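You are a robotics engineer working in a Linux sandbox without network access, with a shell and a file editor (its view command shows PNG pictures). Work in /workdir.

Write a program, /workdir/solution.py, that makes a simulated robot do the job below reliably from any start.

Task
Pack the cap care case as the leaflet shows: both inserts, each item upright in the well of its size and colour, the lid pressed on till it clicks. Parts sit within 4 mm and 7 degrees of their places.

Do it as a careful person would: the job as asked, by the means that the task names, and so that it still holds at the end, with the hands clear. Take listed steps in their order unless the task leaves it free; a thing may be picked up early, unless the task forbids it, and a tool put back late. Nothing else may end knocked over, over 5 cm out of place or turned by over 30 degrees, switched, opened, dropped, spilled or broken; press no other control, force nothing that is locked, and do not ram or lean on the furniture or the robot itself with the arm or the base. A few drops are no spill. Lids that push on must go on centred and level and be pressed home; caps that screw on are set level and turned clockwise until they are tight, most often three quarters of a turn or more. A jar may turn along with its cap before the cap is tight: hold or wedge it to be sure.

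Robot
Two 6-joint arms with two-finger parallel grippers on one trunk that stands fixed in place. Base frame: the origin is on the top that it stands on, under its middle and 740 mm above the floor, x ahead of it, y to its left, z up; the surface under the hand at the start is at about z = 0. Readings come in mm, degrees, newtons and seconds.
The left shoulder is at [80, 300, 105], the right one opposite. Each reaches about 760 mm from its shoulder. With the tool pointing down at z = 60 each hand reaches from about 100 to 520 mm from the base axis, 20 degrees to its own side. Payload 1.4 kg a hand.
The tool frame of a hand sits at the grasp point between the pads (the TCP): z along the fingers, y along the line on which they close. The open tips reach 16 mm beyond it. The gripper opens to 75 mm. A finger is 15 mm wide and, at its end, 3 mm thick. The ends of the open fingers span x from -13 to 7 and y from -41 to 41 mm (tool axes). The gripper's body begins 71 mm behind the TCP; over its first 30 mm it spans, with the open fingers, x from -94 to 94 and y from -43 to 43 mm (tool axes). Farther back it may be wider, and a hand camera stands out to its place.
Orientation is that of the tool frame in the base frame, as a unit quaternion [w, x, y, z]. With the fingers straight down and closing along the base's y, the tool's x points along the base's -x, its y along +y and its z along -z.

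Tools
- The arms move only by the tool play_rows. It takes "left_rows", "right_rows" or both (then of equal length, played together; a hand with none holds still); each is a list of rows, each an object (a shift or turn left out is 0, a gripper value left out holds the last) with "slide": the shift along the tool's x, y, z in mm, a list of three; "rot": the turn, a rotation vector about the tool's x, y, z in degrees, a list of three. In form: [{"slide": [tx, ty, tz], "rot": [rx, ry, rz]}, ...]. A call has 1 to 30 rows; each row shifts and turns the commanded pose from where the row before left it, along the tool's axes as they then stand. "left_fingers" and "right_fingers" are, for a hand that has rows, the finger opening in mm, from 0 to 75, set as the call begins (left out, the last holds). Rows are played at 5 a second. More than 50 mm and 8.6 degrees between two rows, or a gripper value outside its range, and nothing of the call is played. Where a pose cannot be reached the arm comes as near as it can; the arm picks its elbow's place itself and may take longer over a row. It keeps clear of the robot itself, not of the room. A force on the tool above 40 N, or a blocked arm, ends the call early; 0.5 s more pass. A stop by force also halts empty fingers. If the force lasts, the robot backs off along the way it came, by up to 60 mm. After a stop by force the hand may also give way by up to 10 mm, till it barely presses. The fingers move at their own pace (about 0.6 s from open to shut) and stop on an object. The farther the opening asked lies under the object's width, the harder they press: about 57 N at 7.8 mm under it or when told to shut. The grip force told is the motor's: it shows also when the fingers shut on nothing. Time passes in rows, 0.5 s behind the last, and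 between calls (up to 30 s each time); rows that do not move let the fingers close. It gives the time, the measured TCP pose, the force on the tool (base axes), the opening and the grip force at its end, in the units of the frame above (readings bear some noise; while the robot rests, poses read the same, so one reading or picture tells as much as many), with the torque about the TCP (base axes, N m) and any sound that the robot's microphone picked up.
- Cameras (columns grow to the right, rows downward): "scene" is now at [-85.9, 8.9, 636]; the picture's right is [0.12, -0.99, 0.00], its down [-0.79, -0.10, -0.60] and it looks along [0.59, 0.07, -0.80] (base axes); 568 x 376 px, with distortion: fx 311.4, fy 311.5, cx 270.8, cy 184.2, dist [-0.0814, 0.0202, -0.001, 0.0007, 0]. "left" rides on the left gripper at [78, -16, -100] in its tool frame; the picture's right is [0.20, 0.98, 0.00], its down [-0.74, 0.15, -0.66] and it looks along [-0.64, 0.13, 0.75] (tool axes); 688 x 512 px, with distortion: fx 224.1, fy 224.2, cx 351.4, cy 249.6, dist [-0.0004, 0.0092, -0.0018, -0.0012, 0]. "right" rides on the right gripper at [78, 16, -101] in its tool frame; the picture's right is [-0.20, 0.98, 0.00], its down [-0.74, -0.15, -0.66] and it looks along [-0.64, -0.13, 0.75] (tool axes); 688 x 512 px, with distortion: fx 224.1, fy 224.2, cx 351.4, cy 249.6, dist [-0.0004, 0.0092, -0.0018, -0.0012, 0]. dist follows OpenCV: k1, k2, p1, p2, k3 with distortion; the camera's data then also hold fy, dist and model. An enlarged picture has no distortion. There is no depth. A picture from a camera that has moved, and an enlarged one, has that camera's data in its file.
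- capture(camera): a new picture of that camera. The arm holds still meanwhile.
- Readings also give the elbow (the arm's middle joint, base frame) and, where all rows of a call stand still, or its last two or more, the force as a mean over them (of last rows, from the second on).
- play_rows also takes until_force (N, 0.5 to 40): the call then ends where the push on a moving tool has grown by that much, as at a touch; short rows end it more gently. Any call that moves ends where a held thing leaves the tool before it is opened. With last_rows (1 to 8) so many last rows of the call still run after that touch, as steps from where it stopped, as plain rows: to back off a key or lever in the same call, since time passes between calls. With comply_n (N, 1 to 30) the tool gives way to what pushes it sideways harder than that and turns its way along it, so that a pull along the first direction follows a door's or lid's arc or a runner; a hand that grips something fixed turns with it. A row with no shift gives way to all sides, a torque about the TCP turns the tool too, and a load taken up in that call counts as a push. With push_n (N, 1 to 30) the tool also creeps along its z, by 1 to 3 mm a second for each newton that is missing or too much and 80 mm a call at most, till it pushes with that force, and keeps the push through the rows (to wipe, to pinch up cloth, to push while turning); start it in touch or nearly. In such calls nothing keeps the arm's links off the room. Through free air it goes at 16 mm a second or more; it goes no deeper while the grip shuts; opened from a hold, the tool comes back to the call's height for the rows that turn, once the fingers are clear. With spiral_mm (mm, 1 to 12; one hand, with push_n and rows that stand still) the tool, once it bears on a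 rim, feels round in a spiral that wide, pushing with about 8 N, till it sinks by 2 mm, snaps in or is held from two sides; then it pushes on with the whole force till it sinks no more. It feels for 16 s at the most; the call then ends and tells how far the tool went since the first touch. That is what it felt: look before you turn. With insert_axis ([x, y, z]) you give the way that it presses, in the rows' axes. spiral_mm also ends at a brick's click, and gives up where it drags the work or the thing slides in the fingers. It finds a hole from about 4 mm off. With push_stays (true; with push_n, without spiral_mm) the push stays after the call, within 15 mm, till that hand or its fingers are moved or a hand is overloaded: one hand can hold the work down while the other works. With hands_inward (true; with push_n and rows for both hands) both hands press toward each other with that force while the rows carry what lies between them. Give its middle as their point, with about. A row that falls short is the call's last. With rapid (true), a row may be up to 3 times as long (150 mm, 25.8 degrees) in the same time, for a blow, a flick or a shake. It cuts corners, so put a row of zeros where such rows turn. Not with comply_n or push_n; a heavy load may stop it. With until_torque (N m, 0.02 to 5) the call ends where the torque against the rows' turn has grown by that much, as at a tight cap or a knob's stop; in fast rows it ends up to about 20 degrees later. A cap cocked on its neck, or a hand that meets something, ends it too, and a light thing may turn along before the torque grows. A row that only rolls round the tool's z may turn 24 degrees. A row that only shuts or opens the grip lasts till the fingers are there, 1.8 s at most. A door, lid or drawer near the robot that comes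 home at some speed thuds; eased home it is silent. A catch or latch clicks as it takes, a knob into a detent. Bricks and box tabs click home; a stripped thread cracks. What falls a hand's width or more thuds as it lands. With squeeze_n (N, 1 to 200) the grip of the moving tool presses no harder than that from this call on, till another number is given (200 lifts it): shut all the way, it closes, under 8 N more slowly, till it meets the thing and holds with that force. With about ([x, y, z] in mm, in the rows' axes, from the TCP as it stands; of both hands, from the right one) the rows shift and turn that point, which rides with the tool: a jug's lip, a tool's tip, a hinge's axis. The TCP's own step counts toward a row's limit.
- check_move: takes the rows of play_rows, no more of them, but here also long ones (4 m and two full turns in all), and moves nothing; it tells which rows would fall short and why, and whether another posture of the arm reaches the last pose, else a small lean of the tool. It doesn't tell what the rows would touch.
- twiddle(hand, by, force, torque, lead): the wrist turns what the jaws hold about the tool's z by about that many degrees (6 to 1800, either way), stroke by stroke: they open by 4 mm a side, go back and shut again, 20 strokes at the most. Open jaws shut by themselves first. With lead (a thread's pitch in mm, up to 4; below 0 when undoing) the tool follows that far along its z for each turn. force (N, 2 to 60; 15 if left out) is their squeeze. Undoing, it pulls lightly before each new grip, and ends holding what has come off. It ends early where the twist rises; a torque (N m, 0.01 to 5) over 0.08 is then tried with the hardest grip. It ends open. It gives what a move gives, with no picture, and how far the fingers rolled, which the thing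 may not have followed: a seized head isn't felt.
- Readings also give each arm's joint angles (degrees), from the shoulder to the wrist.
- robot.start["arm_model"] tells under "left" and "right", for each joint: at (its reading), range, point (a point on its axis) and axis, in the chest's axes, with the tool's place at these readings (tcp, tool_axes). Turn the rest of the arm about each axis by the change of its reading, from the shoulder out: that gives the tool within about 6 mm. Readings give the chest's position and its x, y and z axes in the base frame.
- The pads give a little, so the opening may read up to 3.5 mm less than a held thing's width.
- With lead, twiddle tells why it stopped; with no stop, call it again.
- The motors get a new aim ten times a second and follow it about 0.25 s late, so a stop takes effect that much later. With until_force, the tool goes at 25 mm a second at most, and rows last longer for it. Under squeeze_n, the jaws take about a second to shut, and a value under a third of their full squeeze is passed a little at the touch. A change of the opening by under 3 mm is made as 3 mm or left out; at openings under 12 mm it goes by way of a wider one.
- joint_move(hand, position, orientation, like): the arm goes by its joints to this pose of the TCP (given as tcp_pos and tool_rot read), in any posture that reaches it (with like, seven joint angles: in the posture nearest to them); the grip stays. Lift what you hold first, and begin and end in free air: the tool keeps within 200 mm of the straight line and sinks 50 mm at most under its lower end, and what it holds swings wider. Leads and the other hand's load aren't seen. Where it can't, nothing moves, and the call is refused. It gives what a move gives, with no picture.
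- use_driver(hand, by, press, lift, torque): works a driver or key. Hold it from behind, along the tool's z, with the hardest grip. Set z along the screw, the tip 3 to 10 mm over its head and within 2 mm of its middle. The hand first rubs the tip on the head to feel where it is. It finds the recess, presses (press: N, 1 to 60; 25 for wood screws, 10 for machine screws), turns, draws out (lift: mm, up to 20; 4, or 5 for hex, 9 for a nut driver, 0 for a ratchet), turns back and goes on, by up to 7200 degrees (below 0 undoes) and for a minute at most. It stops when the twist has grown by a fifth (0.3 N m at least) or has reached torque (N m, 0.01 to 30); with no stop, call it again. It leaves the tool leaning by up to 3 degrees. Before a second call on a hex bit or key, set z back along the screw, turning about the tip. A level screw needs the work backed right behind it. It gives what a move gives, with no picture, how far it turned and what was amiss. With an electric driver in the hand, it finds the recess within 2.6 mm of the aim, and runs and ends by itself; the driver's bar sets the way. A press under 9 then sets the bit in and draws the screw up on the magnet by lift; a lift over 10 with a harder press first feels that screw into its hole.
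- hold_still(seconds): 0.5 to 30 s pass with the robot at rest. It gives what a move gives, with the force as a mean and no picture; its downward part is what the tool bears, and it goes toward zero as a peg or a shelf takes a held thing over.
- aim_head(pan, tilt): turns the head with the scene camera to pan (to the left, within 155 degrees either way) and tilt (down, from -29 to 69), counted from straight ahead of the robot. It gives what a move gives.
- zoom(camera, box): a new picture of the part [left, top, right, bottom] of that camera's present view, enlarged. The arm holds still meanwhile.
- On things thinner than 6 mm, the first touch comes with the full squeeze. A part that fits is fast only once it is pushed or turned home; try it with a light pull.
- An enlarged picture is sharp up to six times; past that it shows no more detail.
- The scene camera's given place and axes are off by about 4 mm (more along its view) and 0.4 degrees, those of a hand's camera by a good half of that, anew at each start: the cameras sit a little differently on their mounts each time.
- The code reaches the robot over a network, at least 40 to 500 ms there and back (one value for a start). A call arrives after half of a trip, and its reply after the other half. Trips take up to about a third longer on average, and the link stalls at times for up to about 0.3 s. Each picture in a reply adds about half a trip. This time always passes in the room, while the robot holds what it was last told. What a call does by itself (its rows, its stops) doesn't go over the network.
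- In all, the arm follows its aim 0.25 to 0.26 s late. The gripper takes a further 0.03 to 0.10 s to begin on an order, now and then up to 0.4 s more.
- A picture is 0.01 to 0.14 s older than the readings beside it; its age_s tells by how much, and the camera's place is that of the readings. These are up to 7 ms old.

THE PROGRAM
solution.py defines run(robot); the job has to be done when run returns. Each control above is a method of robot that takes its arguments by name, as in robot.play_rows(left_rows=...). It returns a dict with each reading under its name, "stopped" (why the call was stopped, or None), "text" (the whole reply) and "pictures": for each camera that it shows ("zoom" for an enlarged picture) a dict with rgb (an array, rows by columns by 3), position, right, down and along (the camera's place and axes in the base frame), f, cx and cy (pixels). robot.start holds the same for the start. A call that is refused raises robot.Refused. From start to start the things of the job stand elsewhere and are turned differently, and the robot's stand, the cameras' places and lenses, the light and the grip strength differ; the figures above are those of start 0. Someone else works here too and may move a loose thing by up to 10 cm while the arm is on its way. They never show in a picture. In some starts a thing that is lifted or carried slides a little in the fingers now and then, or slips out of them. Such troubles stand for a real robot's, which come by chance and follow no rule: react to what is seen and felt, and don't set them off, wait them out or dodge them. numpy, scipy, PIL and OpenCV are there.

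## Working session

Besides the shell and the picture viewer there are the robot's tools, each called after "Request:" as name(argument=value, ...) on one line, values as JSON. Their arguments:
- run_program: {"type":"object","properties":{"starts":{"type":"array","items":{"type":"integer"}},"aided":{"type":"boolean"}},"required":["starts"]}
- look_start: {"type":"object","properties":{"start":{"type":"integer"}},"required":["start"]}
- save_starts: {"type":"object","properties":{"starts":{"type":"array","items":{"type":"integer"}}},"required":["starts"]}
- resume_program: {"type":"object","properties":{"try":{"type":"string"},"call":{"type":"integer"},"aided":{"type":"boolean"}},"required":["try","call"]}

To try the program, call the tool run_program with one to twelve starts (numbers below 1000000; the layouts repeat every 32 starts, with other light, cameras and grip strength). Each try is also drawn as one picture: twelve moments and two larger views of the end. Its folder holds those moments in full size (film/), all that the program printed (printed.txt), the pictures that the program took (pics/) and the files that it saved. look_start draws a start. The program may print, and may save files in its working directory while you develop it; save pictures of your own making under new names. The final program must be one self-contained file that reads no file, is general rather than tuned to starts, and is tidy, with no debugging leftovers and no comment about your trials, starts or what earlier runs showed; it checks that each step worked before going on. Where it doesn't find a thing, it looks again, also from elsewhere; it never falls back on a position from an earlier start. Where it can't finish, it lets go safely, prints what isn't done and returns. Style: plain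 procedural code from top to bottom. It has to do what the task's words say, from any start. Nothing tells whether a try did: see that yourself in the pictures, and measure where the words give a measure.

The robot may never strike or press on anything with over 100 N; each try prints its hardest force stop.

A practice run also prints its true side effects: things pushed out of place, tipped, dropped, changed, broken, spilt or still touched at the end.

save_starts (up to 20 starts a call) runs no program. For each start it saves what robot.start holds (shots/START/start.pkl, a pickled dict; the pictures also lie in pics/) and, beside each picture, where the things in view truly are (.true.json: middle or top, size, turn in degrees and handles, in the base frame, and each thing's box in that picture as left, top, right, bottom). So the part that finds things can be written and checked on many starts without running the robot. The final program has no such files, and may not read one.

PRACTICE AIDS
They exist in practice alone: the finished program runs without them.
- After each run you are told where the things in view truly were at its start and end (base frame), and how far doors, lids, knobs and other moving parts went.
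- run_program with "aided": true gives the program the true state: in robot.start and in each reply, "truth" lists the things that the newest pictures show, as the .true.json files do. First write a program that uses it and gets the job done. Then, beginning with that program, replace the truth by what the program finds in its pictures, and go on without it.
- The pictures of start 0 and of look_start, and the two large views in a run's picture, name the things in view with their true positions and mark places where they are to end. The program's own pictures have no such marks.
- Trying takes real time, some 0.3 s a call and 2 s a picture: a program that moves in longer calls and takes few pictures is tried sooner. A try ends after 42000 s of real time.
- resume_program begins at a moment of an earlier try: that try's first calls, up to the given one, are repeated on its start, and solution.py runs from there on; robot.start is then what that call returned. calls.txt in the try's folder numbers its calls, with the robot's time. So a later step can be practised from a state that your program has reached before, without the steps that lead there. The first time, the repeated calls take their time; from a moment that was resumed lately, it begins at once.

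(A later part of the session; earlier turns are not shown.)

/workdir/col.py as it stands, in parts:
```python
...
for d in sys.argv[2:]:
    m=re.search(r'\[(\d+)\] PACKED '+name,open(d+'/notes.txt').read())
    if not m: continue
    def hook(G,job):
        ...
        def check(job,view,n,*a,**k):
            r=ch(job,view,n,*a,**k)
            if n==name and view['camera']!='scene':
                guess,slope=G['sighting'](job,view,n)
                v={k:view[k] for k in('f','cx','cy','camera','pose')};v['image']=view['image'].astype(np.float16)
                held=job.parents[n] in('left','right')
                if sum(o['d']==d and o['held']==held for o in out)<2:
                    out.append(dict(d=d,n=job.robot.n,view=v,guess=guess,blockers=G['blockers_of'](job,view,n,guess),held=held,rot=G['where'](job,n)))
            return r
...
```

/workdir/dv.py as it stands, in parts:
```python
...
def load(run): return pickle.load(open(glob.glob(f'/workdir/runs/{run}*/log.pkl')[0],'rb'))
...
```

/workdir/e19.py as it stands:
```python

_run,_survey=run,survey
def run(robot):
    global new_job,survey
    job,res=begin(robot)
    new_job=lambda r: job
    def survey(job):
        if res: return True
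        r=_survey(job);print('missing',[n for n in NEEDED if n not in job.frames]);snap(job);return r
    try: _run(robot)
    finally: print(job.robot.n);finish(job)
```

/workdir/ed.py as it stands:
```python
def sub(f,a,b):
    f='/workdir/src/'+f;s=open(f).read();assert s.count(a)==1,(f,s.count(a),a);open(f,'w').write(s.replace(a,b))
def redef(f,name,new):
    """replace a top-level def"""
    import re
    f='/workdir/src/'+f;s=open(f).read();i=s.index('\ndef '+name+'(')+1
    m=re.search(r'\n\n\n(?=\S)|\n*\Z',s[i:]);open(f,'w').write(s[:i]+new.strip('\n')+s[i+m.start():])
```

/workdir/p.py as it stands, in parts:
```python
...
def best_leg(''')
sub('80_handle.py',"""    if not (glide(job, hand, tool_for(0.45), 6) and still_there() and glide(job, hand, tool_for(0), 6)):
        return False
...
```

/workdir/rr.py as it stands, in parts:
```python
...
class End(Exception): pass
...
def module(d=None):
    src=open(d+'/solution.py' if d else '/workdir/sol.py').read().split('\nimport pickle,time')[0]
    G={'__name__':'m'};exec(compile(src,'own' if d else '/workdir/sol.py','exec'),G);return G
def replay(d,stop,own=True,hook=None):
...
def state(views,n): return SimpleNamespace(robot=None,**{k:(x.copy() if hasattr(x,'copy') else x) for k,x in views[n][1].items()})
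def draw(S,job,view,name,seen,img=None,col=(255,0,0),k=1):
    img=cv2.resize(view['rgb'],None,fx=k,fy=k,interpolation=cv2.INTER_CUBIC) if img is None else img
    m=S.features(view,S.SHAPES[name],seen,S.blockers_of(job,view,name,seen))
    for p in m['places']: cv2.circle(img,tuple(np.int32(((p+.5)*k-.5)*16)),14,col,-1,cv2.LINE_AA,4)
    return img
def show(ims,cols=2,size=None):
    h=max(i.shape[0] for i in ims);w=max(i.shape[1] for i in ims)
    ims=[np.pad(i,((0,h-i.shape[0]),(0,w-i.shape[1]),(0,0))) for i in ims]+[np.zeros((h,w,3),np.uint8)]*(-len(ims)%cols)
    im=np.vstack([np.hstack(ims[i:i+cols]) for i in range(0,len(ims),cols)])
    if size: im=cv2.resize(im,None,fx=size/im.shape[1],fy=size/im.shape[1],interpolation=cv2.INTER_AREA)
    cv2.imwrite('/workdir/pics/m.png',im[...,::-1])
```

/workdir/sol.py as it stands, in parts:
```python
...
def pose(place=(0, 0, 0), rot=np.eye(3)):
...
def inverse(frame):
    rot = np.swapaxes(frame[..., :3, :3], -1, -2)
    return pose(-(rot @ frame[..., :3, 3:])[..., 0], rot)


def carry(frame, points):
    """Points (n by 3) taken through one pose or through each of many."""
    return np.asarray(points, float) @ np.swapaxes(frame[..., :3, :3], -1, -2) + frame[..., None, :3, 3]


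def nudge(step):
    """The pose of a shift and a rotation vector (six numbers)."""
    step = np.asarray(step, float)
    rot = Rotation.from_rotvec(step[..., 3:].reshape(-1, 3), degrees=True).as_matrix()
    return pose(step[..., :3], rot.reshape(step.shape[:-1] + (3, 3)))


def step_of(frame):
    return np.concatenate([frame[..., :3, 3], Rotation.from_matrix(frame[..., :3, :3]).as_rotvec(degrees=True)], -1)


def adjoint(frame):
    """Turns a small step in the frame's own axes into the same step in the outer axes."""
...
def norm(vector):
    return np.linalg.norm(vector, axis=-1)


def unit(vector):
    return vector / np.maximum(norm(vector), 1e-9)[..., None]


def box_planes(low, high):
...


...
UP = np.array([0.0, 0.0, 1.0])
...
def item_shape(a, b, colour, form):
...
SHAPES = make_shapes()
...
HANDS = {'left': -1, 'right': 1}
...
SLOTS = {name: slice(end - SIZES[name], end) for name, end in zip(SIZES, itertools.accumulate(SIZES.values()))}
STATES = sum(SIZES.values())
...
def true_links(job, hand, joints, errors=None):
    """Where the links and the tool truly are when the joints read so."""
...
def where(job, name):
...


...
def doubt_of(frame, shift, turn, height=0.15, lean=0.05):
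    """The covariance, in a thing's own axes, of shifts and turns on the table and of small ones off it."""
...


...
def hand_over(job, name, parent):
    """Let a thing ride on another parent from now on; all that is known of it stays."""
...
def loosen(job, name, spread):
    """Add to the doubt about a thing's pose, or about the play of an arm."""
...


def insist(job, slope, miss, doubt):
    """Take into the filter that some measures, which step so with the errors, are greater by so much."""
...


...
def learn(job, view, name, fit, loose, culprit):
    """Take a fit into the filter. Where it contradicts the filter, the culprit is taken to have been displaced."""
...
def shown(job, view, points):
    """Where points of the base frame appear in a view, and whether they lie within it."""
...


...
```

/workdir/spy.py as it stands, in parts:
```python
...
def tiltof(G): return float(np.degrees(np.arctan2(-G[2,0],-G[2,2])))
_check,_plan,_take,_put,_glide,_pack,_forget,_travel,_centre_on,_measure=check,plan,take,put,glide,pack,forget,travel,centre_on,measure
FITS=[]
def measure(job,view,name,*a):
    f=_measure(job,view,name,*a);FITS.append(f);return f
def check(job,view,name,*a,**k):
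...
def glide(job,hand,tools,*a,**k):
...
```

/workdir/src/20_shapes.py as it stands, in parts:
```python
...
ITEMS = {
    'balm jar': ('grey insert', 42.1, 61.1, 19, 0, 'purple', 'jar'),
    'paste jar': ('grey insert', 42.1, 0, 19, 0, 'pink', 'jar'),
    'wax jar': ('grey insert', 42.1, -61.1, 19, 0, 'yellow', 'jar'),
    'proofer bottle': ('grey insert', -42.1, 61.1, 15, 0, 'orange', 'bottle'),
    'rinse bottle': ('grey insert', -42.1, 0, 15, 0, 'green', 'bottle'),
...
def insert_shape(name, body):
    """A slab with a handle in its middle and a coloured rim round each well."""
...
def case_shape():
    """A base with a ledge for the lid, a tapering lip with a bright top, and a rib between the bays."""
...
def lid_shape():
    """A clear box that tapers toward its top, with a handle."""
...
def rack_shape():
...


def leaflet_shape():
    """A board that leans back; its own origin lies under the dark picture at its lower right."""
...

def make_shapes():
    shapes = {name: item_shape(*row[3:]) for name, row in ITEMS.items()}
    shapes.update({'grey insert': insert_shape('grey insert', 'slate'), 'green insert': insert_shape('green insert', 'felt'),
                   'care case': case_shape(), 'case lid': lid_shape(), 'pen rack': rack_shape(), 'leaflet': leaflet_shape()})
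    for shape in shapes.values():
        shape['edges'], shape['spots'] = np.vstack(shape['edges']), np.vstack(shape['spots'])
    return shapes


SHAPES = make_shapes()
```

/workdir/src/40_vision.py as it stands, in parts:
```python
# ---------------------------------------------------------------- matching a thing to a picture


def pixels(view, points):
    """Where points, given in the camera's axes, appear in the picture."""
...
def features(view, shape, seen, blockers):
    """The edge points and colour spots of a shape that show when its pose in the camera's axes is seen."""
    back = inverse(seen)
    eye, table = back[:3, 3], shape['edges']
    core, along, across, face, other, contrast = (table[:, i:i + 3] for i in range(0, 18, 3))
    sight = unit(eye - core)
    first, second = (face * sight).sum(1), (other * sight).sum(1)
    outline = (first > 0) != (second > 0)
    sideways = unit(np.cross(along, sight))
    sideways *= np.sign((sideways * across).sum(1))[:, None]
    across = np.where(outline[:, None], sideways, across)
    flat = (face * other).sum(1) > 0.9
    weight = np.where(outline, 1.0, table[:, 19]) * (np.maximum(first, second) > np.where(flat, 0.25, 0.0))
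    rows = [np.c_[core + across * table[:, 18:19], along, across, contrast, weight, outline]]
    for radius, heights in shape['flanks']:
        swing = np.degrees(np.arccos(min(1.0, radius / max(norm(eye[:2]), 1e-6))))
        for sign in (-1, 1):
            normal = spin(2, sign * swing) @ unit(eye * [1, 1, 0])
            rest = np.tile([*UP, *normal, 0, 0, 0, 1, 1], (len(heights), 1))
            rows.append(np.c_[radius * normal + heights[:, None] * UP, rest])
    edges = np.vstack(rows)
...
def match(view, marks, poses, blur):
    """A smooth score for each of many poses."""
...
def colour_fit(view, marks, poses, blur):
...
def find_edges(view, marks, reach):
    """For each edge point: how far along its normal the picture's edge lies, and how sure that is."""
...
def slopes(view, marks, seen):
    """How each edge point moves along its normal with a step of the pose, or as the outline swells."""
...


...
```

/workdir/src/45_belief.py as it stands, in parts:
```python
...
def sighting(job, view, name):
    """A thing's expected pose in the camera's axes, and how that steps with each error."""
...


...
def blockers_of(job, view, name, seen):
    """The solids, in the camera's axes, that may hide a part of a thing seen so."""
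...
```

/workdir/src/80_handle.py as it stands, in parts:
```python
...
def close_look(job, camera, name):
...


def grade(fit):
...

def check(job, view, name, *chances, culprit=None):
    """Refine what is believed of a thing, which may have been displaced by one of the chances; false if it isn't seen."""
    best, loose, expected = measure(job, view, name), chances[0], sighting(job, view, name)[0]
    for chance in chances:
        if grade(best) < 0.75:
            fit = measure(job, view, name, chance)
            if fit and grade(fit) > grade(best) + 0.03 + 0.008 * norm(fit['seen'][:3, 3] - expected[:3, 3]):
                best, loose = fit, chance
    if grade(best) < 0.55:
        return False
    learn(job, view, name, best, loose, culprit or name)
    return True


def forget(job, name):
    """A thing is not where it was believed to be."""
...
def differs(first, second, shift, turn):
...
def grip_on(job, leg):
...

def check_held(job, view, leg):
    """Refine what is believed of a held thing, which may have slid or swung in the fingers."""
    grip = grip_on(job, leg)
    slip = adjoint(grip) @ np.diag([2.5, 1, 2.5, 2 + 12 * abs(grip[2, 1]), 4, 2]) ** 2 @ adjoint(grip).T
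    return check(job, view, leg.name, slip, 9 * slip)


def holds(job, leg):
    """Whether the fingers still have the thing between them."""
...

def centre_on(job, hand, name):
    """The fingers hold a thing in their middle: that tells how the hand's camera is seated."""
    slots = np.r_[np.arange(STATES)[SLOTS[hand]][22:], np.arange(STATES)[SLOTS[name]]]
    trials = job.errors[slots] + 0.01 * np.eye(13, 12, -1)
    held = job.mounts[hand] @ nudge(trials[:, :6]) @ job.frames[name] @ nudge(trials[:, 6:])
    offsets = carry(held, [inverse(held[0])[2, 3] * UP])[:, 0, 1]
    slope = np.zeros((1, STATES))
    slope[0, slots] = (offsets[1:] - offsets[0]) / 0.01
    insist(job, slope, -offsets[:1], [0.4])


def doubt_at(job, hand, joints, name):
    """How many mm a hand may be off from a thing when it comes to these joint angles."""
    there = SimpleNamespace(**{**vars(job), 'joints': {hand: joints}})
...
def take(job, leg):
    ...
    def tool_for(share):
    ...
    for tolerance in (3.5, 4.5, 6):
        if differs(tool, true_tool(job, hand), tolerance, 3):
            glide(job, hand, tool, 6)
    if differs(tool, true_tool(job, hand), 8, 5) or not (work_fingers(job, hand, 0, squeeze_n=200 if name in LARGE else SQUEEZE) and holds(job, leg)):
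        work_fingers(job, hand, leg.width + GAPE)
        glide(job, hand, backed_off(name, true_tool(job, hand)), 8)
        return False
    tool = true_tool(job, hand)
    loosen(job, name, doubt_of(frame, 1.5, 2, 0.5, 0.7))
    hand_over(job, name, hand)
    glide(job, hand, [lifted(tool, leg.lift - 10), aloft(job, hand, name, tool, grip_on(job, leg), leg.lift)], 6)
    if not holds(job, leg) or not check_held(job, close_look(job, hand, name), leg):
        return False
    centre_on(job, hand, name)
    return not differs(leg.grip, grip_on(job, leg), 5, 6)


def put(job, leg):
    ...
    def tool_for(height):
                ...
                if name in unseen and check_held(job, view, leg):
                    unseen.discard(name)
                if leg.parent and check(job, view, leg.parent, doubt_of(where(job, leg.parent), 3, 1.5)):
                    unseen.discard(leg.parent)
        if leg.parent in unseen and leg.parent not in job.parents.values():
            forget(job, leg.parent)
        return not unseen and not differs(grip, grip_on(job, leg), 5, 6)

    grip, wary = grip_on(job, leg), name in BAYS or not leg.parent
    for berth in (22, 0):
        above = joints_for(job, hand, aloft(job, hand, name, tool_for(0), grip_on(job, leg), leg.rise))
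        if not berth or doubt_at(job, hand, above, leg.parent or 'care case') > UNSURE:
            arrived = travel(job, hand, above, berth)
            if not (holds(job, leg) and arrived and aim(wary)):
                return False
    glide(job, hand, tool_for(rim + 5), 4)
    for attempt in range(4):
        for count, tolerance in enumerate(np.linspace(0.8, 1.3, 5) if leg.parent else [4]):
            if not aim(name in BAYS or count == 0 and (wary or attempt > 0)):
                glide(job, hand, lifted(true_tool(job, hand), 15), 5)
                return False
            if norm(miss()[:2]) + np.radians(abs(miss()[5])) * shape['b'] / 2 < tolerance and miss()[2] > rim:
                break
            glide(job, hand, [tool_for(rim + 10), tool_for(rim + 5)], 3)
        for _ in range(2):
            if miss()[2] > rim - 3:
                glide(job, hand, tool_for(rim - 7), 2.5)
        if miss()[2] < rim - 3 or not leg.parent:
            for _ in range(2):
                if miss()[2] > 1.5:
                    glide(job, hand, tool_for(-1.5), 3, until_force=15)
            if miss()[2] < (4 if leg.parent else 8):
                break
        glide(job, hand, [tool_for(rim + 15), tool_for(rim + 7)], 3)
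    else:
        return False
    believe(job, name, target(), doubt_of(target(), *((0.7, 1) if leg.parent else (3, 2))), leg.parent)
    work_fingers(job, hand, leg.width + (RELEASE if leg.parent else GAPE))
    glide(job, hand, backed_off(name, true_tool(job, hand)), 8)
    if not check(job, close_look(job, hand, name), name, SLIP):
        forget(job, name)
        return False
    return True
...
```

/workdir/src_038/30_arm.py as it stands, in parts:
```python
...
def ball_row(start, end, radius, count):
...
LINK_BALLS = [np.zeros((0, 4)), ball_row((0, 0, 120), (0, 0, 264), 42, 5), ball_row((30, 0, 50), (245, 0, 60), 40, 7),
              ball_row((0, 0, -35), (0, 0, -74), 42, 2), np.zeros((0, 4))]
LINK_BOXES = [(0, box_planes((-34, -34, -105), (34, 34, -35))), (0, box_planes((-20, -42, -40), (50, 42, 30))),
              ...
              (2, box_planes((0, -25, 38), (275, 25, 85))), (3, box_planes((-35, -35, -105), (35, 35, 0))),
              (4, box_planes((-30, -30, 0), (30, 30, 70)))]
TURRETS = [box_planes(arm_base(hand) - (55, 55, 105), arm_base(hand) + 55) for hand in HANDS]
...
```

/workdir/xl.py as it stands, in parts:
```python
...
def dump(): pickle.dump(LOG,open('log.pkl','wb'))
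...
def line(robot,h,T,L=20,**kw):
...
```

View /workdir/pics/m.png

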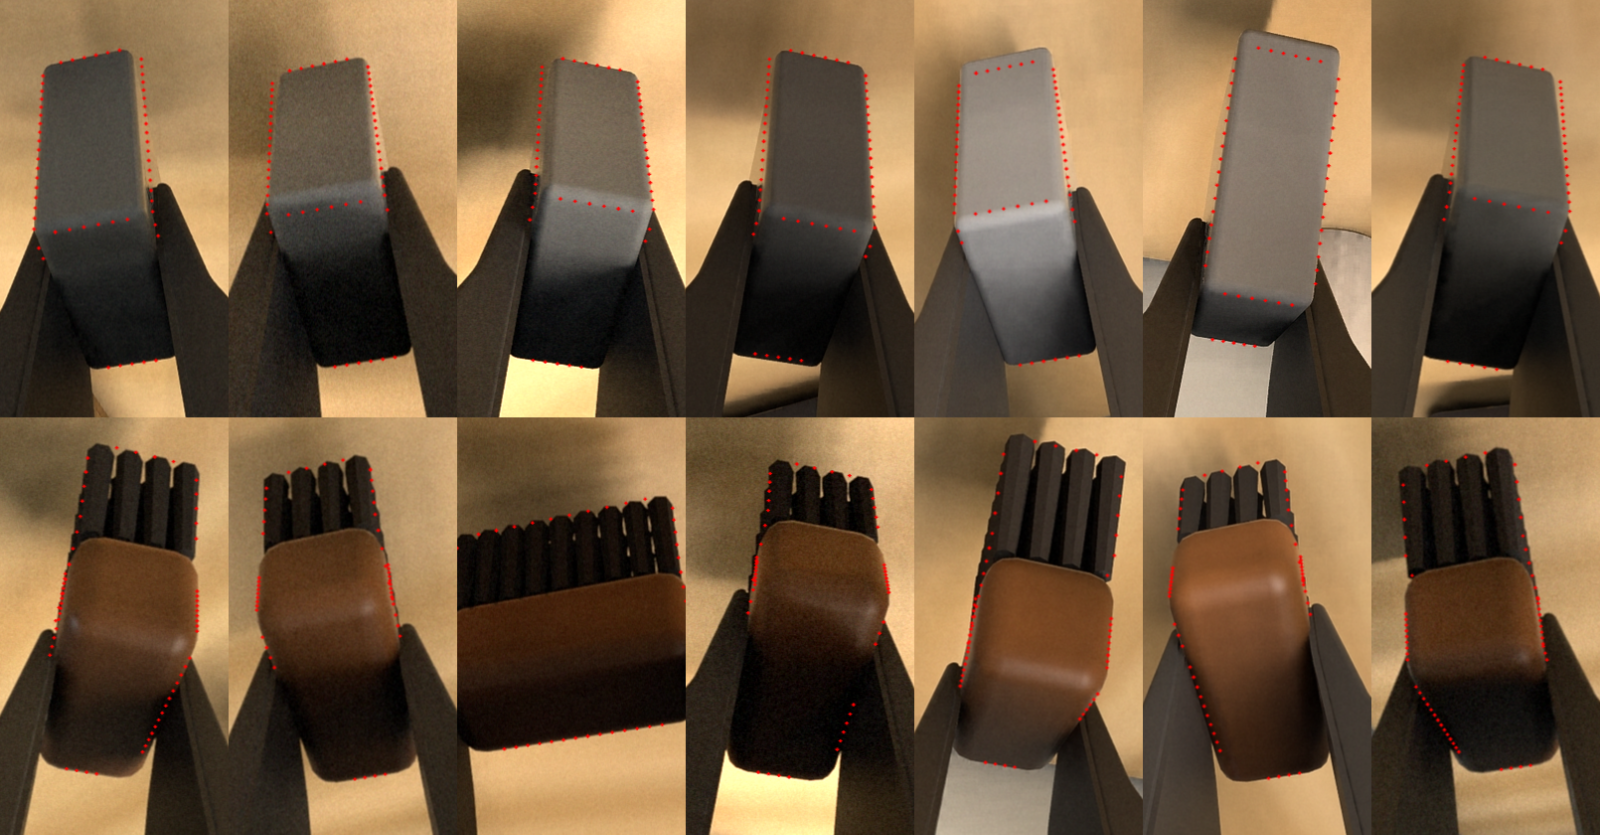

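```bash
cd /workdir && mkdir -p /tmp/ds && cat > col2.py <<'EOF'
"""col2.py runs...: keeps hand-camera views of held things (first three per grip) -> /tmp/ds"""
from rr import *
for d in sys.argv[1:]:
    ends=[int(x) for x in re.findall(r'\[(\d+)\] PACKED ',open(d+'/notes.txt').read())]
    for end in ends:
        cnt=[0]
        def hook(G,job):
            ch=G['check']
            def check(job,view,n,*a,**k):
                if view['camera']!='scene' and job.parents[n] in('left','right'):
                    cnt[0]+=1
                    if cnt[0]<=3 and cnt[0]!=2:
                        guess,slope=G['sighting'](job,view,n)
                        v={k:view[k] for k in('f','cx','cy','camera','pose')};v['image']=np.uint8(np.clip(view['image']/1.6+.5,0,255))
                        h=view['camera']
                        pickle.dump(dict(d=d,n=job.robot.n,name=n,view=v,guess=guess,spread=slope@job.cov@slope.T,blockers=G['blockers_of'](job,view,n,guess),first=cnt[0]==1,
                          mount=job.mounts[h]@G['nudge'](job.errors[G['SLOTS'][h]][22:]),opening=job.openings[h],chances=a),open(f'/tmp/ds/{d.split("start")[1]}_{job.robot.n}.pkl','wb'))
                    if cnt[0]==3: raise End()
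                return ch(job,view,n,*a,**k)
            G['check']=check
        replay(d,end,hook=hook)
EOF
time (OMP_NUM_THREADS=1 python3 col2.py runs/039_start{71,74,89,94} & OMP_NUM_THREADS=1 python3 col2.py runs/039_start{96,100,101,102}; wait); ls /tmp/ds | wc -l; du -sh /tmp/ds
```

```text
Still running in the background as job /tmp/bash_jobs.1000/f214d3807c12 (pid 10023).bash: 10029 Killed                     OMP_NUM_THREADS=1 python3 col2.py runs/039_start{96,100,101,102}
```

```bash
cd /workdir && kill -- -10023; sleep 1; ls /tmp/ds | cut -d_ -f1 | sort | uniq -c; sed -i 's/^        replay(d,end,hook=hook)/        replay(d,end,hook=hook);import gc;gc.collect()/' col2.py; free -m | head -2
```

```text
     36 100
     28 101
     20 71
     36 74
     24 89
     36 94
     36 96
               total        used        free      shared  buff/cache   available
Mem:            3984         358        3458          13         398        3626bash: kill: (-10023) - No such process
```

```bash
cd /workdir && cat > /tmp/e.py <<'EOF'
from ed import *
sub('40_vision.py',"    outline = (first > 0) != (second > 0)\n","    outline = (first > GRAZING) != (second > GRAZING)\n")
sub('40_vision.py',"np.where(flat, 0.25, 0.0)","np.where(flat, 0.25, GRAZING)")
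sub('40_vision.py',"""to a picture

""","""to a picture

GRAZING = 0.12  # a face seen flatter than this cosine mirrors what lies behind it
""")
redef('40_vision.py','locate','''
def scout(view, marks, root, doubt, random):
    """The pose that matches best in a narrowing random search; root spans the steps that are in doubt, by so many pixels."""
    steps, width = np.zeros((1, 6)), 1.2
    while doubt * width > 1.0:
        count = 900 if len(steps) == 1 and doubt > 5 else 240
        steps = np.vstack([steps, steps[np.arange(count) % len(steps)] + width * random.normal(size=(count, 6))])
        blur = 2.8 if doubt * width > 8 else 1.4 if doubt * width > 2.5 else 0.8
        score = match(view, marks, marks['seen'] @ nudge(steps @ root.T), blur) - 0.002 * (steps ** 2).sum(1)
        steps, width = steps[np.argsort(-score)[:5]], width * 0.45
    return marks['seen'] @ nudge(root @ steps[0])


def settle(view, shape, guess, spread, seen, blockers, reaches):
    """Draw a pose onto the picture's edges, which are sought within ever fewer pixels; the outline may swell a little."""
    prior = np.zeros((7, 7))
    prior[:6, :6] = np.linalg.inv(spread)
    prior[6, 6] = 1 / (0.08 + 0.2 * seen[2, 3] / view['f']) ** 2
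    for reach in reaches:
        marks = features(view, shape, seen, blockers)
        if len(marks['points']) < 12:
            return None
        shift, sure = find_edges(view, marks, reach)
        slope = slopes(view, marks, seen)
        so_far, step = np.append(step_of(inverse(guess) @ seen), 0), np.zeros(7)
        for tight in (reach, reach / 2, reach / 2.5, reach / 2.5):
            miss = shift - slope @ step
            weight = sure * marks['weight'] / (1 + (miss / tight) ** 2) ** 2
            weight = weight / (0.4 ** 2 * (1 + weight.sum() / 40))
            information = slope.T @ (slope * weight[:, None])
            step = np.linalg.solve(information + prior, slope.T @ (weight * shift) - prior @ so_far)
        evidence, start = slope.T @ (weight * shift), seen
        seen = seen @ nudge(step[:6])
    swell = information[:6, 6] / (information[6, 6] + prior[6, 6])
    met = sure * np.exp(-0.5 * (miss / (0.7 + 0.15 * view['f'] / seen[2, 3])) ** 2)
    spans = [np.linalg.det(marks['normals'].T @ (marks['normals'] * (marks['weight'] * part)[:, None])) for part in (met, 1)]
    support = np.sqrt(max(spans[0], 0) / (spans[1] + 1))
    return dict(seen=seen, start=start, information=information[:6, :6] - np.outer(swell, information[6, :6]),
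                evidence=evidence[:6] - swell * evidence[6], support=support, share=marks['share'],
                quality=support * float(colour_fit(view, marks, seen, 0.8)) ** 0.5,
                merit=support - 0.002 * (so_far + step)[:6] @ prior[:6, :6] @ (so_far + step)[:6])


def locate(view, name, guess, spread, blockers, rounds=1):
    """Fit a thing's pose in the camera's axes, from a guess whose steps have the covariance spread; the best of some rounds.

    Gives the pose, the information matrix of the picture alone and a quality from 0 to 1, or None.
    """
    shape, random, fits = SHAPES[name], np.random.default_rng(0), []
    marks = features(view, shape, guess, blockers)
    if len(marks['points']) < 12:
        return None
    root = np.linalg.cholesky(spread)
    doubt = np.percentile(norm(slopes(view, marks, guess)[:, :6] @ root), 80)
    for count in range(rounds):
        reaches = (12.0, 8.0) * (count % 2) + (4.0, 3.0, 2.0, 2.0)
        fits.append(settle(view, shape, guess, spread, scout(view, marks, root, doubt, random), blockers, reaches))
    return max(filter(None, fits), key=lambda fit: fit['merit'], default=None)
''')
EOF
cp /tmp/e.py e_tmp.py; python3 e_tmp.py && ./build.sh spy.py e19.py && cat > ds.py <<'EOF'
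from rr import *
def prep(v):
    v=dict(v);v['image']=v['image'].astype(np.float32)*1.6;v['smooth']=cv2.GaussianBlur(v['image'],(0,0),.7);v['tones']={}
    v['free']=np.pad(np.ones(np.subtract(v['image'].shape[:2],6),np.float32),3);return v
def samples(keep):
    for f in sorted(glob.glob('/tmp/ds/*.pkl')):
        c=pickle.load(open(f,'rb'))
        if keep(c): c['f']=f[8:-4];c['view']=prep(c['view']);yield c
def centred(S,c):
    """the guess put squarely between the pads"""
    T=c['mount']@c['guess'];sh=S.SHAPES[c['name']];p=S.carry(T,[S.inverse(T)[2,3]*S.UP])[0]
    z=S.unit(T[:3,2]*[1,0,1]);R=T[:3,:3].copy()
    if sh['b']:
        k=np.argmax(np.abs(T[1,:2]));R[:,2]=z;R[:,k]=[0,np.sign(T[1,k]),0];R[:,1-k]=np.cross(z,R[:,0]) if k==0 else np.cross(R[:,1],z)
    else:
        R[:,2]=z;R[:,0]=S.unit(R[:,0]-z*(R[:,0]@z));R[:,1]=np.cross(z,R[:,0])
    return S.inverse(c['mount'])@S.pose(p*[1,0,1]-R[:,2]*S.inverse(T)[2,3],R)
def slipcov(S,c,g,sig):
    A=S.adjoint(S.inverse(c['mount']@g));return A@np.diag(sig)**2@A.T+np.diag([.3,.3,.3,.1,.1,.1])**2
def pic(S,c,seen,name=None):
    v=c['view'];im=np.uint8(np.clip(v['image']*1.2,0,255));sh=S.SHAPES[name or c['name']]
    for p in S.features(v,sh,seen,c['blockers'])['places']: cv2.circle(im,tuple(np.int32(p*16)),16,(255,0,0),-1,cv2.LINE_AA,4)
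    p=S.pixels(v,S.carry(seen,[sh['middle']]))[0];return cv2.getRectSubPix(im,(230,420),(float(p[0]),float(p[1])))
EOF
cat > t.py <<'EOF'
from ds import *
S=SimpleNamespace(**module());ims=[]
for c in samples(lambda c:c['name']=='suede eraser'):
    g=centred(S,c);out=[]
    for a in (9,8.6,8.3,8,7.7):
        S.SHAPES['x']=S.item_shape(a,18,'grey','block')
        f=S.locate(c['view'],'x',g,slipcov(S,c,g,[2.5,.7,2.5,.7,4,.5]),c['blockers'],8)
        out.append((round(float(f['support']),2),*S.step_of(S.inverse(g)@f['seen'])[1:3].round(1).tolist()))
        if a==8.3: ims.append(pic(S,c,f['seen'],'x'))
    print(c['f'],c['opening'],out)
show(ims,6,1400)
EOF
OMP_NUM_THREADS=1 python3 t.py
```

```text
Traceback (most recent call last):
  File "/workdir/t.py", line 7, in <module>
    f=S.locate(c['view'],'x',g,slipcov(S,c,g,[2.5,.7,2.5,.7,4,.5]),c['blockers'],8)
  File "/workdir/sol.py", line 692, in locate
    marks = features(view, shape, guess, blockers)
  File "/workdir/sol.py", line 540, in features
    core, along, across, face, other, contrast = (table[:, i:i + 3] for i in range(0, 18, 3))
    ^^^^^^^^^^^^^^^^^^^^^^^^^^^^^^^^^^^^^^^^^^
  File "/workdir/sol.py", line 540, in <genexpr>
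    core, along, across, face, other, contrast = (table[:, i:i + 3] for i in range(0, 18, 3))
                                                  ~~~~~^^^^^^^^^^^^
TypeError: list indices must be integers or slices, not tuple
```

```bash
cd /workdir && sed -i "s/S.SHAPES\['x'\]=S.item_shape(a,18,'grey','block')/x=S.SHAPES['x']=S.item_shape(a,18,'grey','block');x['edges']=np.vstack(x['edges']);x['spots']=np.vstack(x['spots'])/" t.py && OMP_NUM_THREADS=1 python3 t.py
```

```text
100_338 16.2 [(0.71, -2.2, -2.9), (0.81, -0.6, -0.5), (0.93, -1.2, -1.3), (0.78, -2.2, -1.4), (0.87, -1.5, -1.5)]
100_342 16.2 [(0.82, -0.6, -0.6), (0.78, 4.2, 2.5), (0.85, 4.2, 2.5), (0.84, 3.8, 2.0), (0.78, 3.4, 1.6)]
101_358 16.5 [(0.78, -1.4, -3.1), (0.87, -1.3, -1.5), (0.87, -1.6, -1.2), (0.82, -1.7, -1.9), (0.77, -1.5, -0.4)]
101_362 16.5 [(0.82, -0.4, -0.7), (0.82, -0.6, -0.0), (0.79, -0.0, -0.2), (0.83, -0.6, -1.0), (0.76, -0.5, 0.3)]
74_428 16.2 [(0.76, -1.8, -1.5), (0.82, -1.4, -1.2), (0.9, -2.1, -1.5), (0.82, -2.9, -1.5), (0.79, -2.6, -2.0)]
74_432 16.2 [(0.81, 0.1, 0.2), (0.83, 0.0, 0.1), (0.79, -0.3, -0.3), (0.83, 0.4, 0.6), (0.79, -0.5, -0.5)]
89_394 16.6 [(0.75, 0.6, -1.9), (0.83, 1.1, -1.5), (0.87, 2.3, -2.3), (0.71, -1.6, 0.2), (0.7, 2.3, -2.2)]
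89_398 16.6 [(0.81, 0.1, -0.1), (0.85, 0.8, -0.0), (0.85, 1.0, -1.1), (0.86, 1.0, -1.0), (0.81, -7.0, 4.5)]
94_454 16.1 [(0.81, 0.5, 0.9), (0.78, 0.6, 1.0), (0.92, 0.5, 1.0), (0.91, 0.6, 1.0), (0.82, 0.7, 1.0)]
94_458 16.1 [(0.84, 4.6, 0.8), (0.85, 2.8, -0.6), (0.91, 3.8, -0.3), (0.91, 4.5, 0.7), (0.87, 2.4, 0.2)]
96_361 16.6 [(0.7, 0.5, -1.6), (0.84, 1.0, -0.4), (0.86, -0.1, -1.9), (0.73, 0.6, -0.9), (0.79, 0.8, -0.6)]
96_365 16.6 [(0.78, 0.4, 0.8), (0.81, 0.4, 1.4), (0.74, 0.2, 1.5), (0.72, 4.4, 3.8), (0.73, 0.6, 1.6)]
```

```bash
cd /workdir && cat > e_tmp.py <<'EOF'
from ed import *
sub('40_vision.py',"def locate(view, name, guess,","def locate(view, shape, guess,")
sub('40_vision.py',"    shape, random, fits = SHAPES[name], np.random.default_rng(0), []\n","    random, fits = np.random.default_rng(0), []\n")
redef('20_shapes.py','make_shapes','''
def stacked(shape):
    return {**shape, 'edges': np.vstack(shape['edges']), 'spots': np.vstack(shape['spots'])}
''')
sub('20_shapes.py',"SHAPES = make_shapes()\n","""SHAPES = {name: stacked(shape) for name, shape in {
    **{name: item_shape(*row[3:]) for name, row in ITEMS.items()},
    'grey insert': insert_shape('grey insert', 'slate'), 'green insert': insert_shape('green insert', 'felt'),
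    'care case': case_shape(), 'case lid': lid_shape(), 'pen rack': rack_shape(), 'leaflet': leaflet_shape()}.items()}
""")
redef('45_belief.py','measure','''
def shape_now(job, name):
    """A thing's shape as it is now: the eraser is squashed to the opening of the fingers that hold it."""
    if name != 'suede eraser' or job.parents[name] not in HANDS:
        return SHAPES[name]
    a, b, colour, form = ITEMS[name][3:]
    half = job.openings[job.parents[name]] / 2 + 0.15
    return stacked(item_shape(*((min(half, a), b) if half < a + 3 else (a, min(half, b))), colour, form))


def measure(job, view, name, loose=0.0, rounds=1):
    """Fit a thing to a picture near where it is expected; loose is the covariance of a chance displacement."""
    guess, slope = sighting(job, view, name)
    spread = slope @ job.cov @ slope.T + loose + np.diag([0.3, 0.3, 0.3, 0.1, 0.1, 0.1]) ** 2
    return locate(view, shape_now(job, name), guess, spread, blockers_of(job, view, name, guess), rounds)
''')
EOF
python3 e_tmp.py && ./build.sh spy.py e19.py && cat > t.py <<'EOF'
from ds import *
S=SimpleNamespace(**module());rng=np.random.default_rng(int(sys.argv[1]));R=[]
def shape(c): return S.shape_now(SimpleNamespace(parents={c['name']:'left'},openings={'left':c['opening']}),c['name'])
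for i,c in enumerate(samples(lambda c:c['name'] in S.ITEMS)):
    if i%4!=int(sys.argv[1]): continue
    g=centred(S,c);sh=shape(c);v=c['view']
    ref=S.locate(v,sh,g,slipcov(S,c,g,[2.5,.7,2.5,.7,4,.5]),c['blockers'],10)
    row=[]
    for k in range(3):
        T=c['mount']@ref['seen'];d=-T[:3,2]*rng.uniform(2,13)*[1,0,1]+rng.normal(size=3)*[1.5,0,1.5]
        g2=S.inverse(c['mount'])@S.nudge(np.r_[-d,0,rng.normal()*2,0])@T
        for sig,n in (([6,.5,6,.7,6,.5],1),([6,.5,6,.7,6,.5],2),([6,.5,6,.7,6,.5],6),([7.5,3,7.5,6,12,6],1)):
            t=time.time();f=S.locate(v,sh,g2,slipcov(S,c,g2,sig),c['blockers'],n)
            R.append((c['name'],sig[0],n,S.norm(f['seen'][:3,3]-ref['seen'][:3,3]) if f else 99,f['support']-ref['support'] if f else -1,time.time()-t,ref['support'],c['f']))
pickle.dump(R,open(f'/tmp/R{sys.argv[1]}.pkl','wb'))
EOF
cat > t2.py <<'EOF'
import pickle,numpy as np,collections
R=sum([pickle.load(open(f'/tmp/R{i}.pkl','rb')) for i in (0,1)],[])
for key in sorted({r[1:3] for r in R}):
    X=np.array([r[3:7] for r in R if r[1:3]==key]);print(key,len(X),'err pct',np.percentile(X[:,0],[50,75,90,97]).round(1),'>2mm',(X[:,0]>2).mean().round(2),'dsup',np.percentile(X[:,1],[5,25,50]).round(2),'t',X[:,2].mean().round(2))
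    print('   ',collections.Counter(r[0][:9] for r in R if r[1:3]==key and r[3]>2))
print(sorted({(round(r[6],2),r[0][:5],r[7]) for r in R})[:12])
EOF
(OMP_NUM_THREADS=1 python3 t.py 0 & OMP_NUM_THREADS=1 python3 t.py 1; wait); python3 t2.py
```

```text
(6, 1) 270 err pct [0.  0.2 1.7 5.5] >2mm 0.1 dsup [-0.1  -0.01 -0.  ] t 0.03
    Counter({'teal fabr': 5, 'stain soa': 4, 'purple fa': 3, 'suede era': 3, 'felt brus': 2, 'red fabri': 2, 'paste jar': 2, 'black fab': 2, 'sweatband': 1, 'balm jar': 1, 'lint refi': 1})
(6, 2) 270 err pct [0.  0.1 0.6 5. ] >2mm 0.04 dsup [-0.03 -0.   -0.  ] t 0.07
    Counter({'suede era': 3, 'purple fa': 2, 'black fab': 2, 'stain soa': 1, 'lint refi': 1, 'red fabri': 1, 'teal fabr': 1})
(6, 6) 270 err pct [0.  0.1 0.3 1.2] >2mm 0.02 dsup [-0.01 -0.   -0.  ] t 0.21
    Counter({'suede era': 2, 'felt brus': 1, 'black fab': 1, 'red fabri': 1})
(7.5, 1) 270 err pct [ 0.8  5.8 11.3 18.6] >2mm 0.43 dsup [-0.36 -0.14 -0.02] t 0.04
    Counter({'felt brus': 17, 'teal fabr': 14, 'suede era': 12, 'stain soa': 11, 'paste jar': 10, 'red fabri': 9, 'purple fa': 8, 'balm jar': 6, 'wash bott': 6, 'proofer b': 5, 'black fab': 5, 'lint refi': 5, 'sweatband': 4, 'wax jar': 3, 'rinse bot': 1})
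[(np.float64(0.76), 'suede', '101_362'), (np.float64(0.77), 'felt ', '74_364'), (np.float64(0.77), 'wax j', '89_242'), (np.float64(0.79), 'suede', '74_432'), (np.float64(0.79), 'suede', '96_365'), (np.float64(0.8), 'stain', '94_335'), (np.float64(0.81), 'felt ', '101_309'), (np.float64(0.82), 'paste', '74_222'), (np.float64(0.82), 'stain', '100_266'), (np.float64(0.83), 'felt ', '71_394'), (np.float64(0.83), 'felt ', '96_310'), (np.float64(0.83), 'lint ', '94_521')]
```

```bash
cd /workdir && cat > e_tmp.py <<'EOF'
from ed import *
sub('40_vision.py',"""    for count in range(rounds):
        reaches = (12.0, 8.0) * (count % 2) + (4.0, 3.0, 2.0, 2.0)
        fits.append(settle(view, shape, guess, spread, scout(view, marks, root, doubt, random), blockers, reaches))
    return max(filter(None, fits), key=lambda fit: fit['merit'], default=None)
""","""    for count in range(min(rounds, 1 + int(doubt))):
        reaches = (12.0, 8.0) * (count % 2) + (4.0, 3.0, 2.0, 2.0)
        fits.append(settle(view, shape, guess, spread, scout(view, marks, root, doubt, random), blockers, reaches))
    return max(filter(None, fits), key=lambda fit: fit['merit'], default=None)
""")
sub('40_vision.py',"spread, blockers, rounds=1)","spread, blockers, rounds)")
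redef('80_handle.py','check','''
def check(job, view, name, *chances, culprit=None):
    """Refine what is believed of a thing, which may have been displaced by one of the chances; false if it isn't seen."""
    best, loose, expected = measure(job, view, name, rounds=4), chances[0], sighting(job, view, name)[0]
    merit = grade(best)
    for chance in chances:
        fit = measure(job, view, name, chance, 10) if merit < 0.82 else None
        toll = 0.04 + 0.006 * norm(fit['seen'][:3, 3] - expected[:3, 3]) if fit else 1.0
        if grade(fit) - toll > merit:
            best, loose, merit = fit, chance, grade(fit) - toll
    if grade(best) < 0.55:
        return False
    learn(job, view, name, best, loose, culprit or name)
    return True
''')
redef('80_handle.py','check_held','''
def in_fingers(job, leg, doubt):
    """The covariance, in a held thing's axes, of shifts along and turns about the tool's axes."""
    change = adjoint(grip_on(job, leg))
    return change @ np.diag(np.square(doubt)) @ change.T


def slip_of(job, leg):
    """How a thing may slide between the pads; one that hangs by its handle may also swing."""
    lean = abs(grip_on(job, leg)[2, 1])
    return in_fingers(job, leg, [2.5, 0.3, 2.5, 0.4, 2.5, 0.3] if leg.name in ITEMS else [2.5, 1, 2.5, 2 + 12 * lean, 4, 2])


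def check_held(job, view, leg):
    return check(job, view, leg.name, slip_of(job, leg), 7 * slip_of(job, leg))
''')
redef('80_handle.py','centre_on','''
def centre_on(job, hand, name):
    """The fingers hold a thing in their middle, and a light one square to their pads."""
    slots = np.r_[np.arange(STATES)[SLOTS[hand]][22:], np.arange(STATES)[SLOTS[name]]]
    trials = job.errors[slots] + 0.01 * np.eye(13, 12, -1)
    held = job.mounts[hand] @ nudge(trials[:, :6]) @ job.frames[name] @ nudge(trials[:, 6:])
    along_pads = np.argsort(np.abs(held[0, 1, :3]))[:2] if SHAPES[name]['b'] else [2]
    offsets = np.c_[carry(held, [inverse(held[0])[2, 3] * UP])[:, 0, 1], np.degrees(held[:, 1, along_pads])]
    offsets = offsets[:, :3 if name in ITEMS else 1]
    slope = np.zeros((offsets.shape[1], STATES))
    slope[:, slots] = (offsets[1:] - offsets[0]).T / 0.01
    insist(job, slope, -offsets[0], np.full(len(slope), 0.45))
''')
sub('80_handle.py',"""    loosen(job, name, doubt_of(frame, 1.5, 2, 0.5, 0.7))
    hand_over(job, name, hand)
""","""    loosen(job, name, in_fingers(job, leg, [1.2, 2.5, 0.8, 2, 1, 2.5]))
    hand_over(job, name, hand)
    centre_on(job, hand, name)
""")
sub('80_handle.py',"""    if not holds(job, leg) or not check_held(job, close_look(job, hand, name), leg):
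        return False
    centre_on(job, hand, name)
    return not differs(leg.grip, grip_on(job, leg), 5, 6)
""","""    return holds(job, leg) and check_held(job, close_look(job, hand, name), leg) and not differs(leg.grip, grip_on(job, leg), 5, 6)
""")
sub('80_handle.py',"""    grip, wary = grip_on""","""    def sink(height):
        \"\"\"Lower the thing to this height over its place; false if something bears it or turns it aside.\"\"\"
        for _ in range(2):
            glide(job, hand, tool_for(height), 2.5)
            if miss()[2] < height + 2.7:
                return norm(miss()[:2]) < 4
        return False

    grip, wary = grip_on""")
sub('80_handle.py',"""        for _ in range(2):
            if miss()[2] > rim - 3:
                glide(job, hand, tool_for(rim - 7), 2.5)
        if miss()[2] < rim - 3 or not leg.parent:
            for _ in range(2):
                if miss()[2] > 1.5:
                    glide(job, hand, tool_for(-1.5), 3, until_force=15)
            if miss()[2] < (4 if leg.parent else 8):
                break
        glide(job, hand, [tool_for(rim + 15), tool_for(rim + 7)], 3)
""","""        if not leg.parent or sink(rim - 6) and sink(rim - 11):
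            for _ in range(2):
                if miss()[2] > 1.5:
                    glide(job, hand, tool_for(-1.5), 3, until_force=15)
            if miss()[2] < (4 + attempt if leg.parent == 'care case' else 8):
                break
        glide(job, hand, [tool_for(rim + 15), tool_for(rim + 7)], 3)
        loosen(job, name, slip_of(job, leg) / 2)
""")
s=open('/workdir/spy.py').read()
s=s.replace("def measure(job,view,name,*a):\n    f=_measure(job,view,name,*a)","def measure(job,view,name,*a,**k):\n    f=_measure(job,view,name,*a,**k)")
open('/workdir/spy.py','w').write(s)
EOF
python3 e_tmp.py && ./build.sh spy.py e19.py && cat > t.py <<'EOF'
from rr import *
S=SimpleNamespace(**module());ims=[]
for f in ['039_start74/weak384_blac','039_start94/weak144_blac','039_start101/weak168_felt','039_start102/weak374_purp']:
    st,v,n,a,t=pickle.load(open(f'runs/{f}.pkl','rb'));job=SimpleNamespace(**st)
    im=draw(S,job,v,n,S.sighting(job,v,n)[0]);ims.append(np.uint8(np.clip(im*1.3,0,255)))
show(ims,2)
EOF
python3 t.py
```

```text
(no output)
```

View /workdir/pics/m.png

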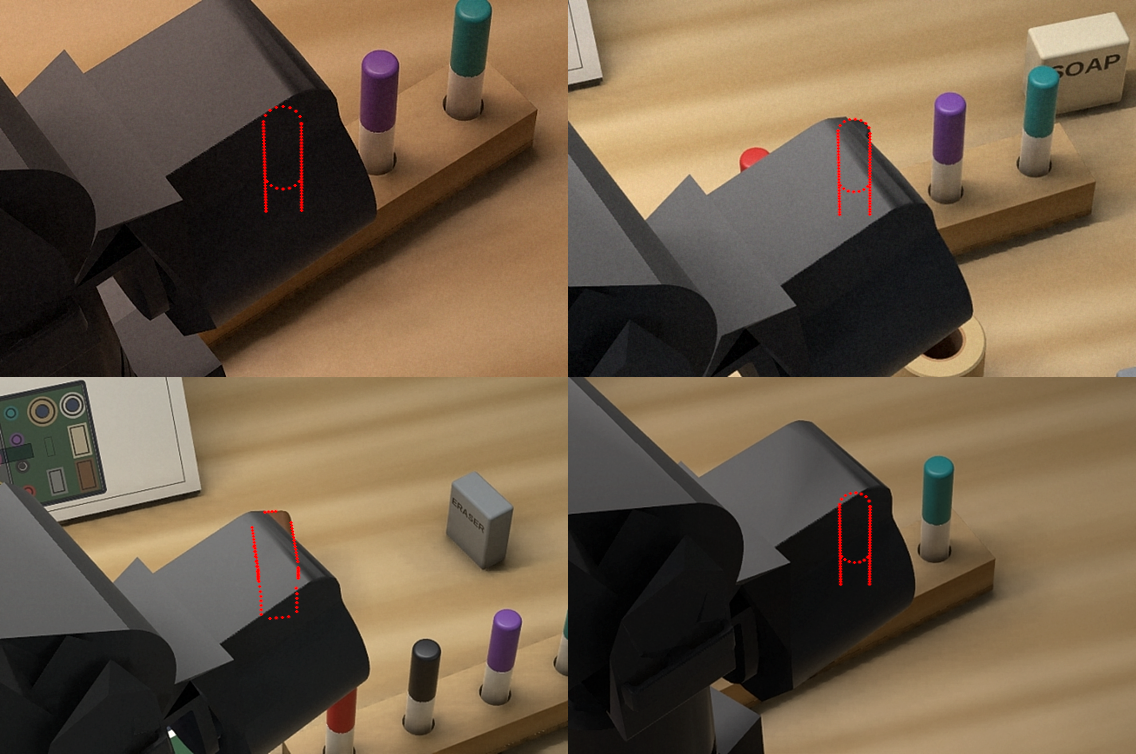

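```bash
cd /workdir && cat > t.py <<'EOF'
from rr import *
import itertools
job,S,views=replay('039_start101',168)
S=SimpleNamespace(**module())
def boxes(job,v,im):
    for hand in S.HANDS:
        fr=S.true_links(job,hand,job.joints[hand])
        for k,(l,b) in enumerate(S.LINK_BOXES):
            hi,lo=b[:3,3],-b[3:,3];C=np.array(list(itertools.product(*zip(lo,hi))))
            P=S.shown(job,v,S.carry(fr[l],C))[0]
            for i,j in itertools.combinations(range(8),2):
                if bin(i^j).count('1')==1: cv2.line(im,tuple(np.int32(P[i])),tuple(np.int32(P[j])),[(255,0,0),(0,255,0),(0,128,255),(255,255,0),(255,0,255)][l],1,cv2.LINE_AA)
    return im
ims=[]
n=[k for k in views if views[k][0]['camera']=='scene'][-2];v=views[n][0];ims.append(boxes(state(views,n),v,np.uint8(np.clip(v['rgb']*1.6,0,255))));print(job.joints)
for f in ['039_start94/weak144_blac','039_start101/weak168_felt','039_start102/weak374_purp']:
    st,v,n,a,t=pickle.load(open(f'runs/{f}.pkl','rb'));job=SimpleNamespace(**st);print(job.joints)
    ims.append(boxes(job,v,np.uint8(np.clip(v['rgb']*1.6,0,255))))
show(ims,2)
EOF
python3 t.py
```

```text
{'left': array([72.7, 17.8, 89.4, 59.3, 88.9, -4.2]), 'right': array([ -0.4, -35. ,  79.7,  20.1,  89.7,   0.6])}
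{'left': array([ 69. ,  15.3,  95.4,  62.4,  86.7, -18.4]), 'right': array([ -1.8, -34.8,  79.9,  20.2,  88.4,   1.1])}
{'left': array([72.7, 17.8, 89.4, 59.3, 88.9, -4.2]), 'right': array([ -0.4, -35. ,  79.7,  20.1,  89.7,   0.6])}
{'left': array([66.9, 22.3, 86.7, 70.8, 89.6, 16.1]), 'right': array([  0.4, -34.8,  79.7,  20. ,  90.4,  -0.3])}
```

View /workdir/pics/m.png

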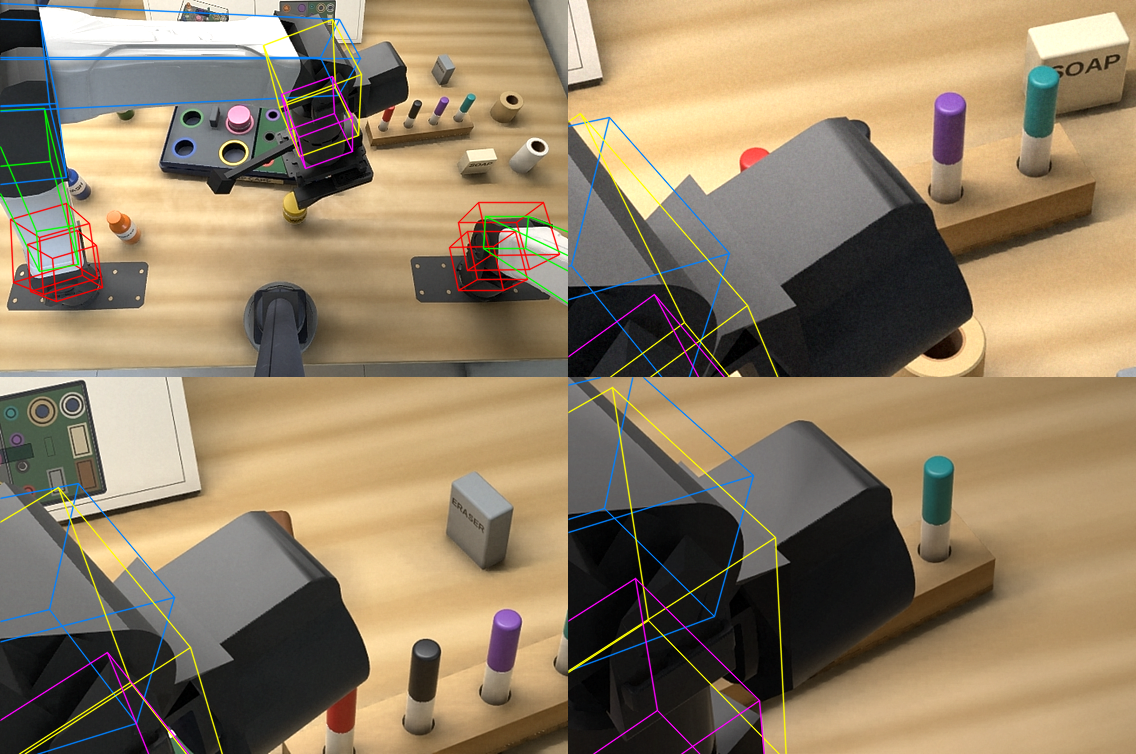

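```bash
cd /workdir && cat > e_tmp.py <<'EOF'
from ed import *
sub('30_arm.py',"""              (4, box_planes((-30, -30, 0), (30, 30, 70)))]""","""              (3, box_planes((35, -32, -106), (100, 32, -42))), (4, box_planes((-30, -30, 0), (30, 30, 70)))]""")
sub('30_arm.py',"ball_row((0, 0, -35), (0, 0, -74), 42, 2), np.zeros((0, 4))]","np.vstack([ball_row((0, 0, -35), (0, 0, -74), 42, 2), ball_row((45, 0, -74), (75, 0, -74), 37, 2)]), np.zeros((0, 4))]")
EOF
python3 e_tmp.py && ./build.sh spy.py e19.py && sed -i 's/^for k,(l,b)/XX/; s/for k,(l,b) in enumerate(S.LINK_BOXES):/for k,(l,b) in enumerate(S.LINK_BOXES[-2:-1]):/' t.py && python3 t.py >/dev/null
```

```text
(no output)
```

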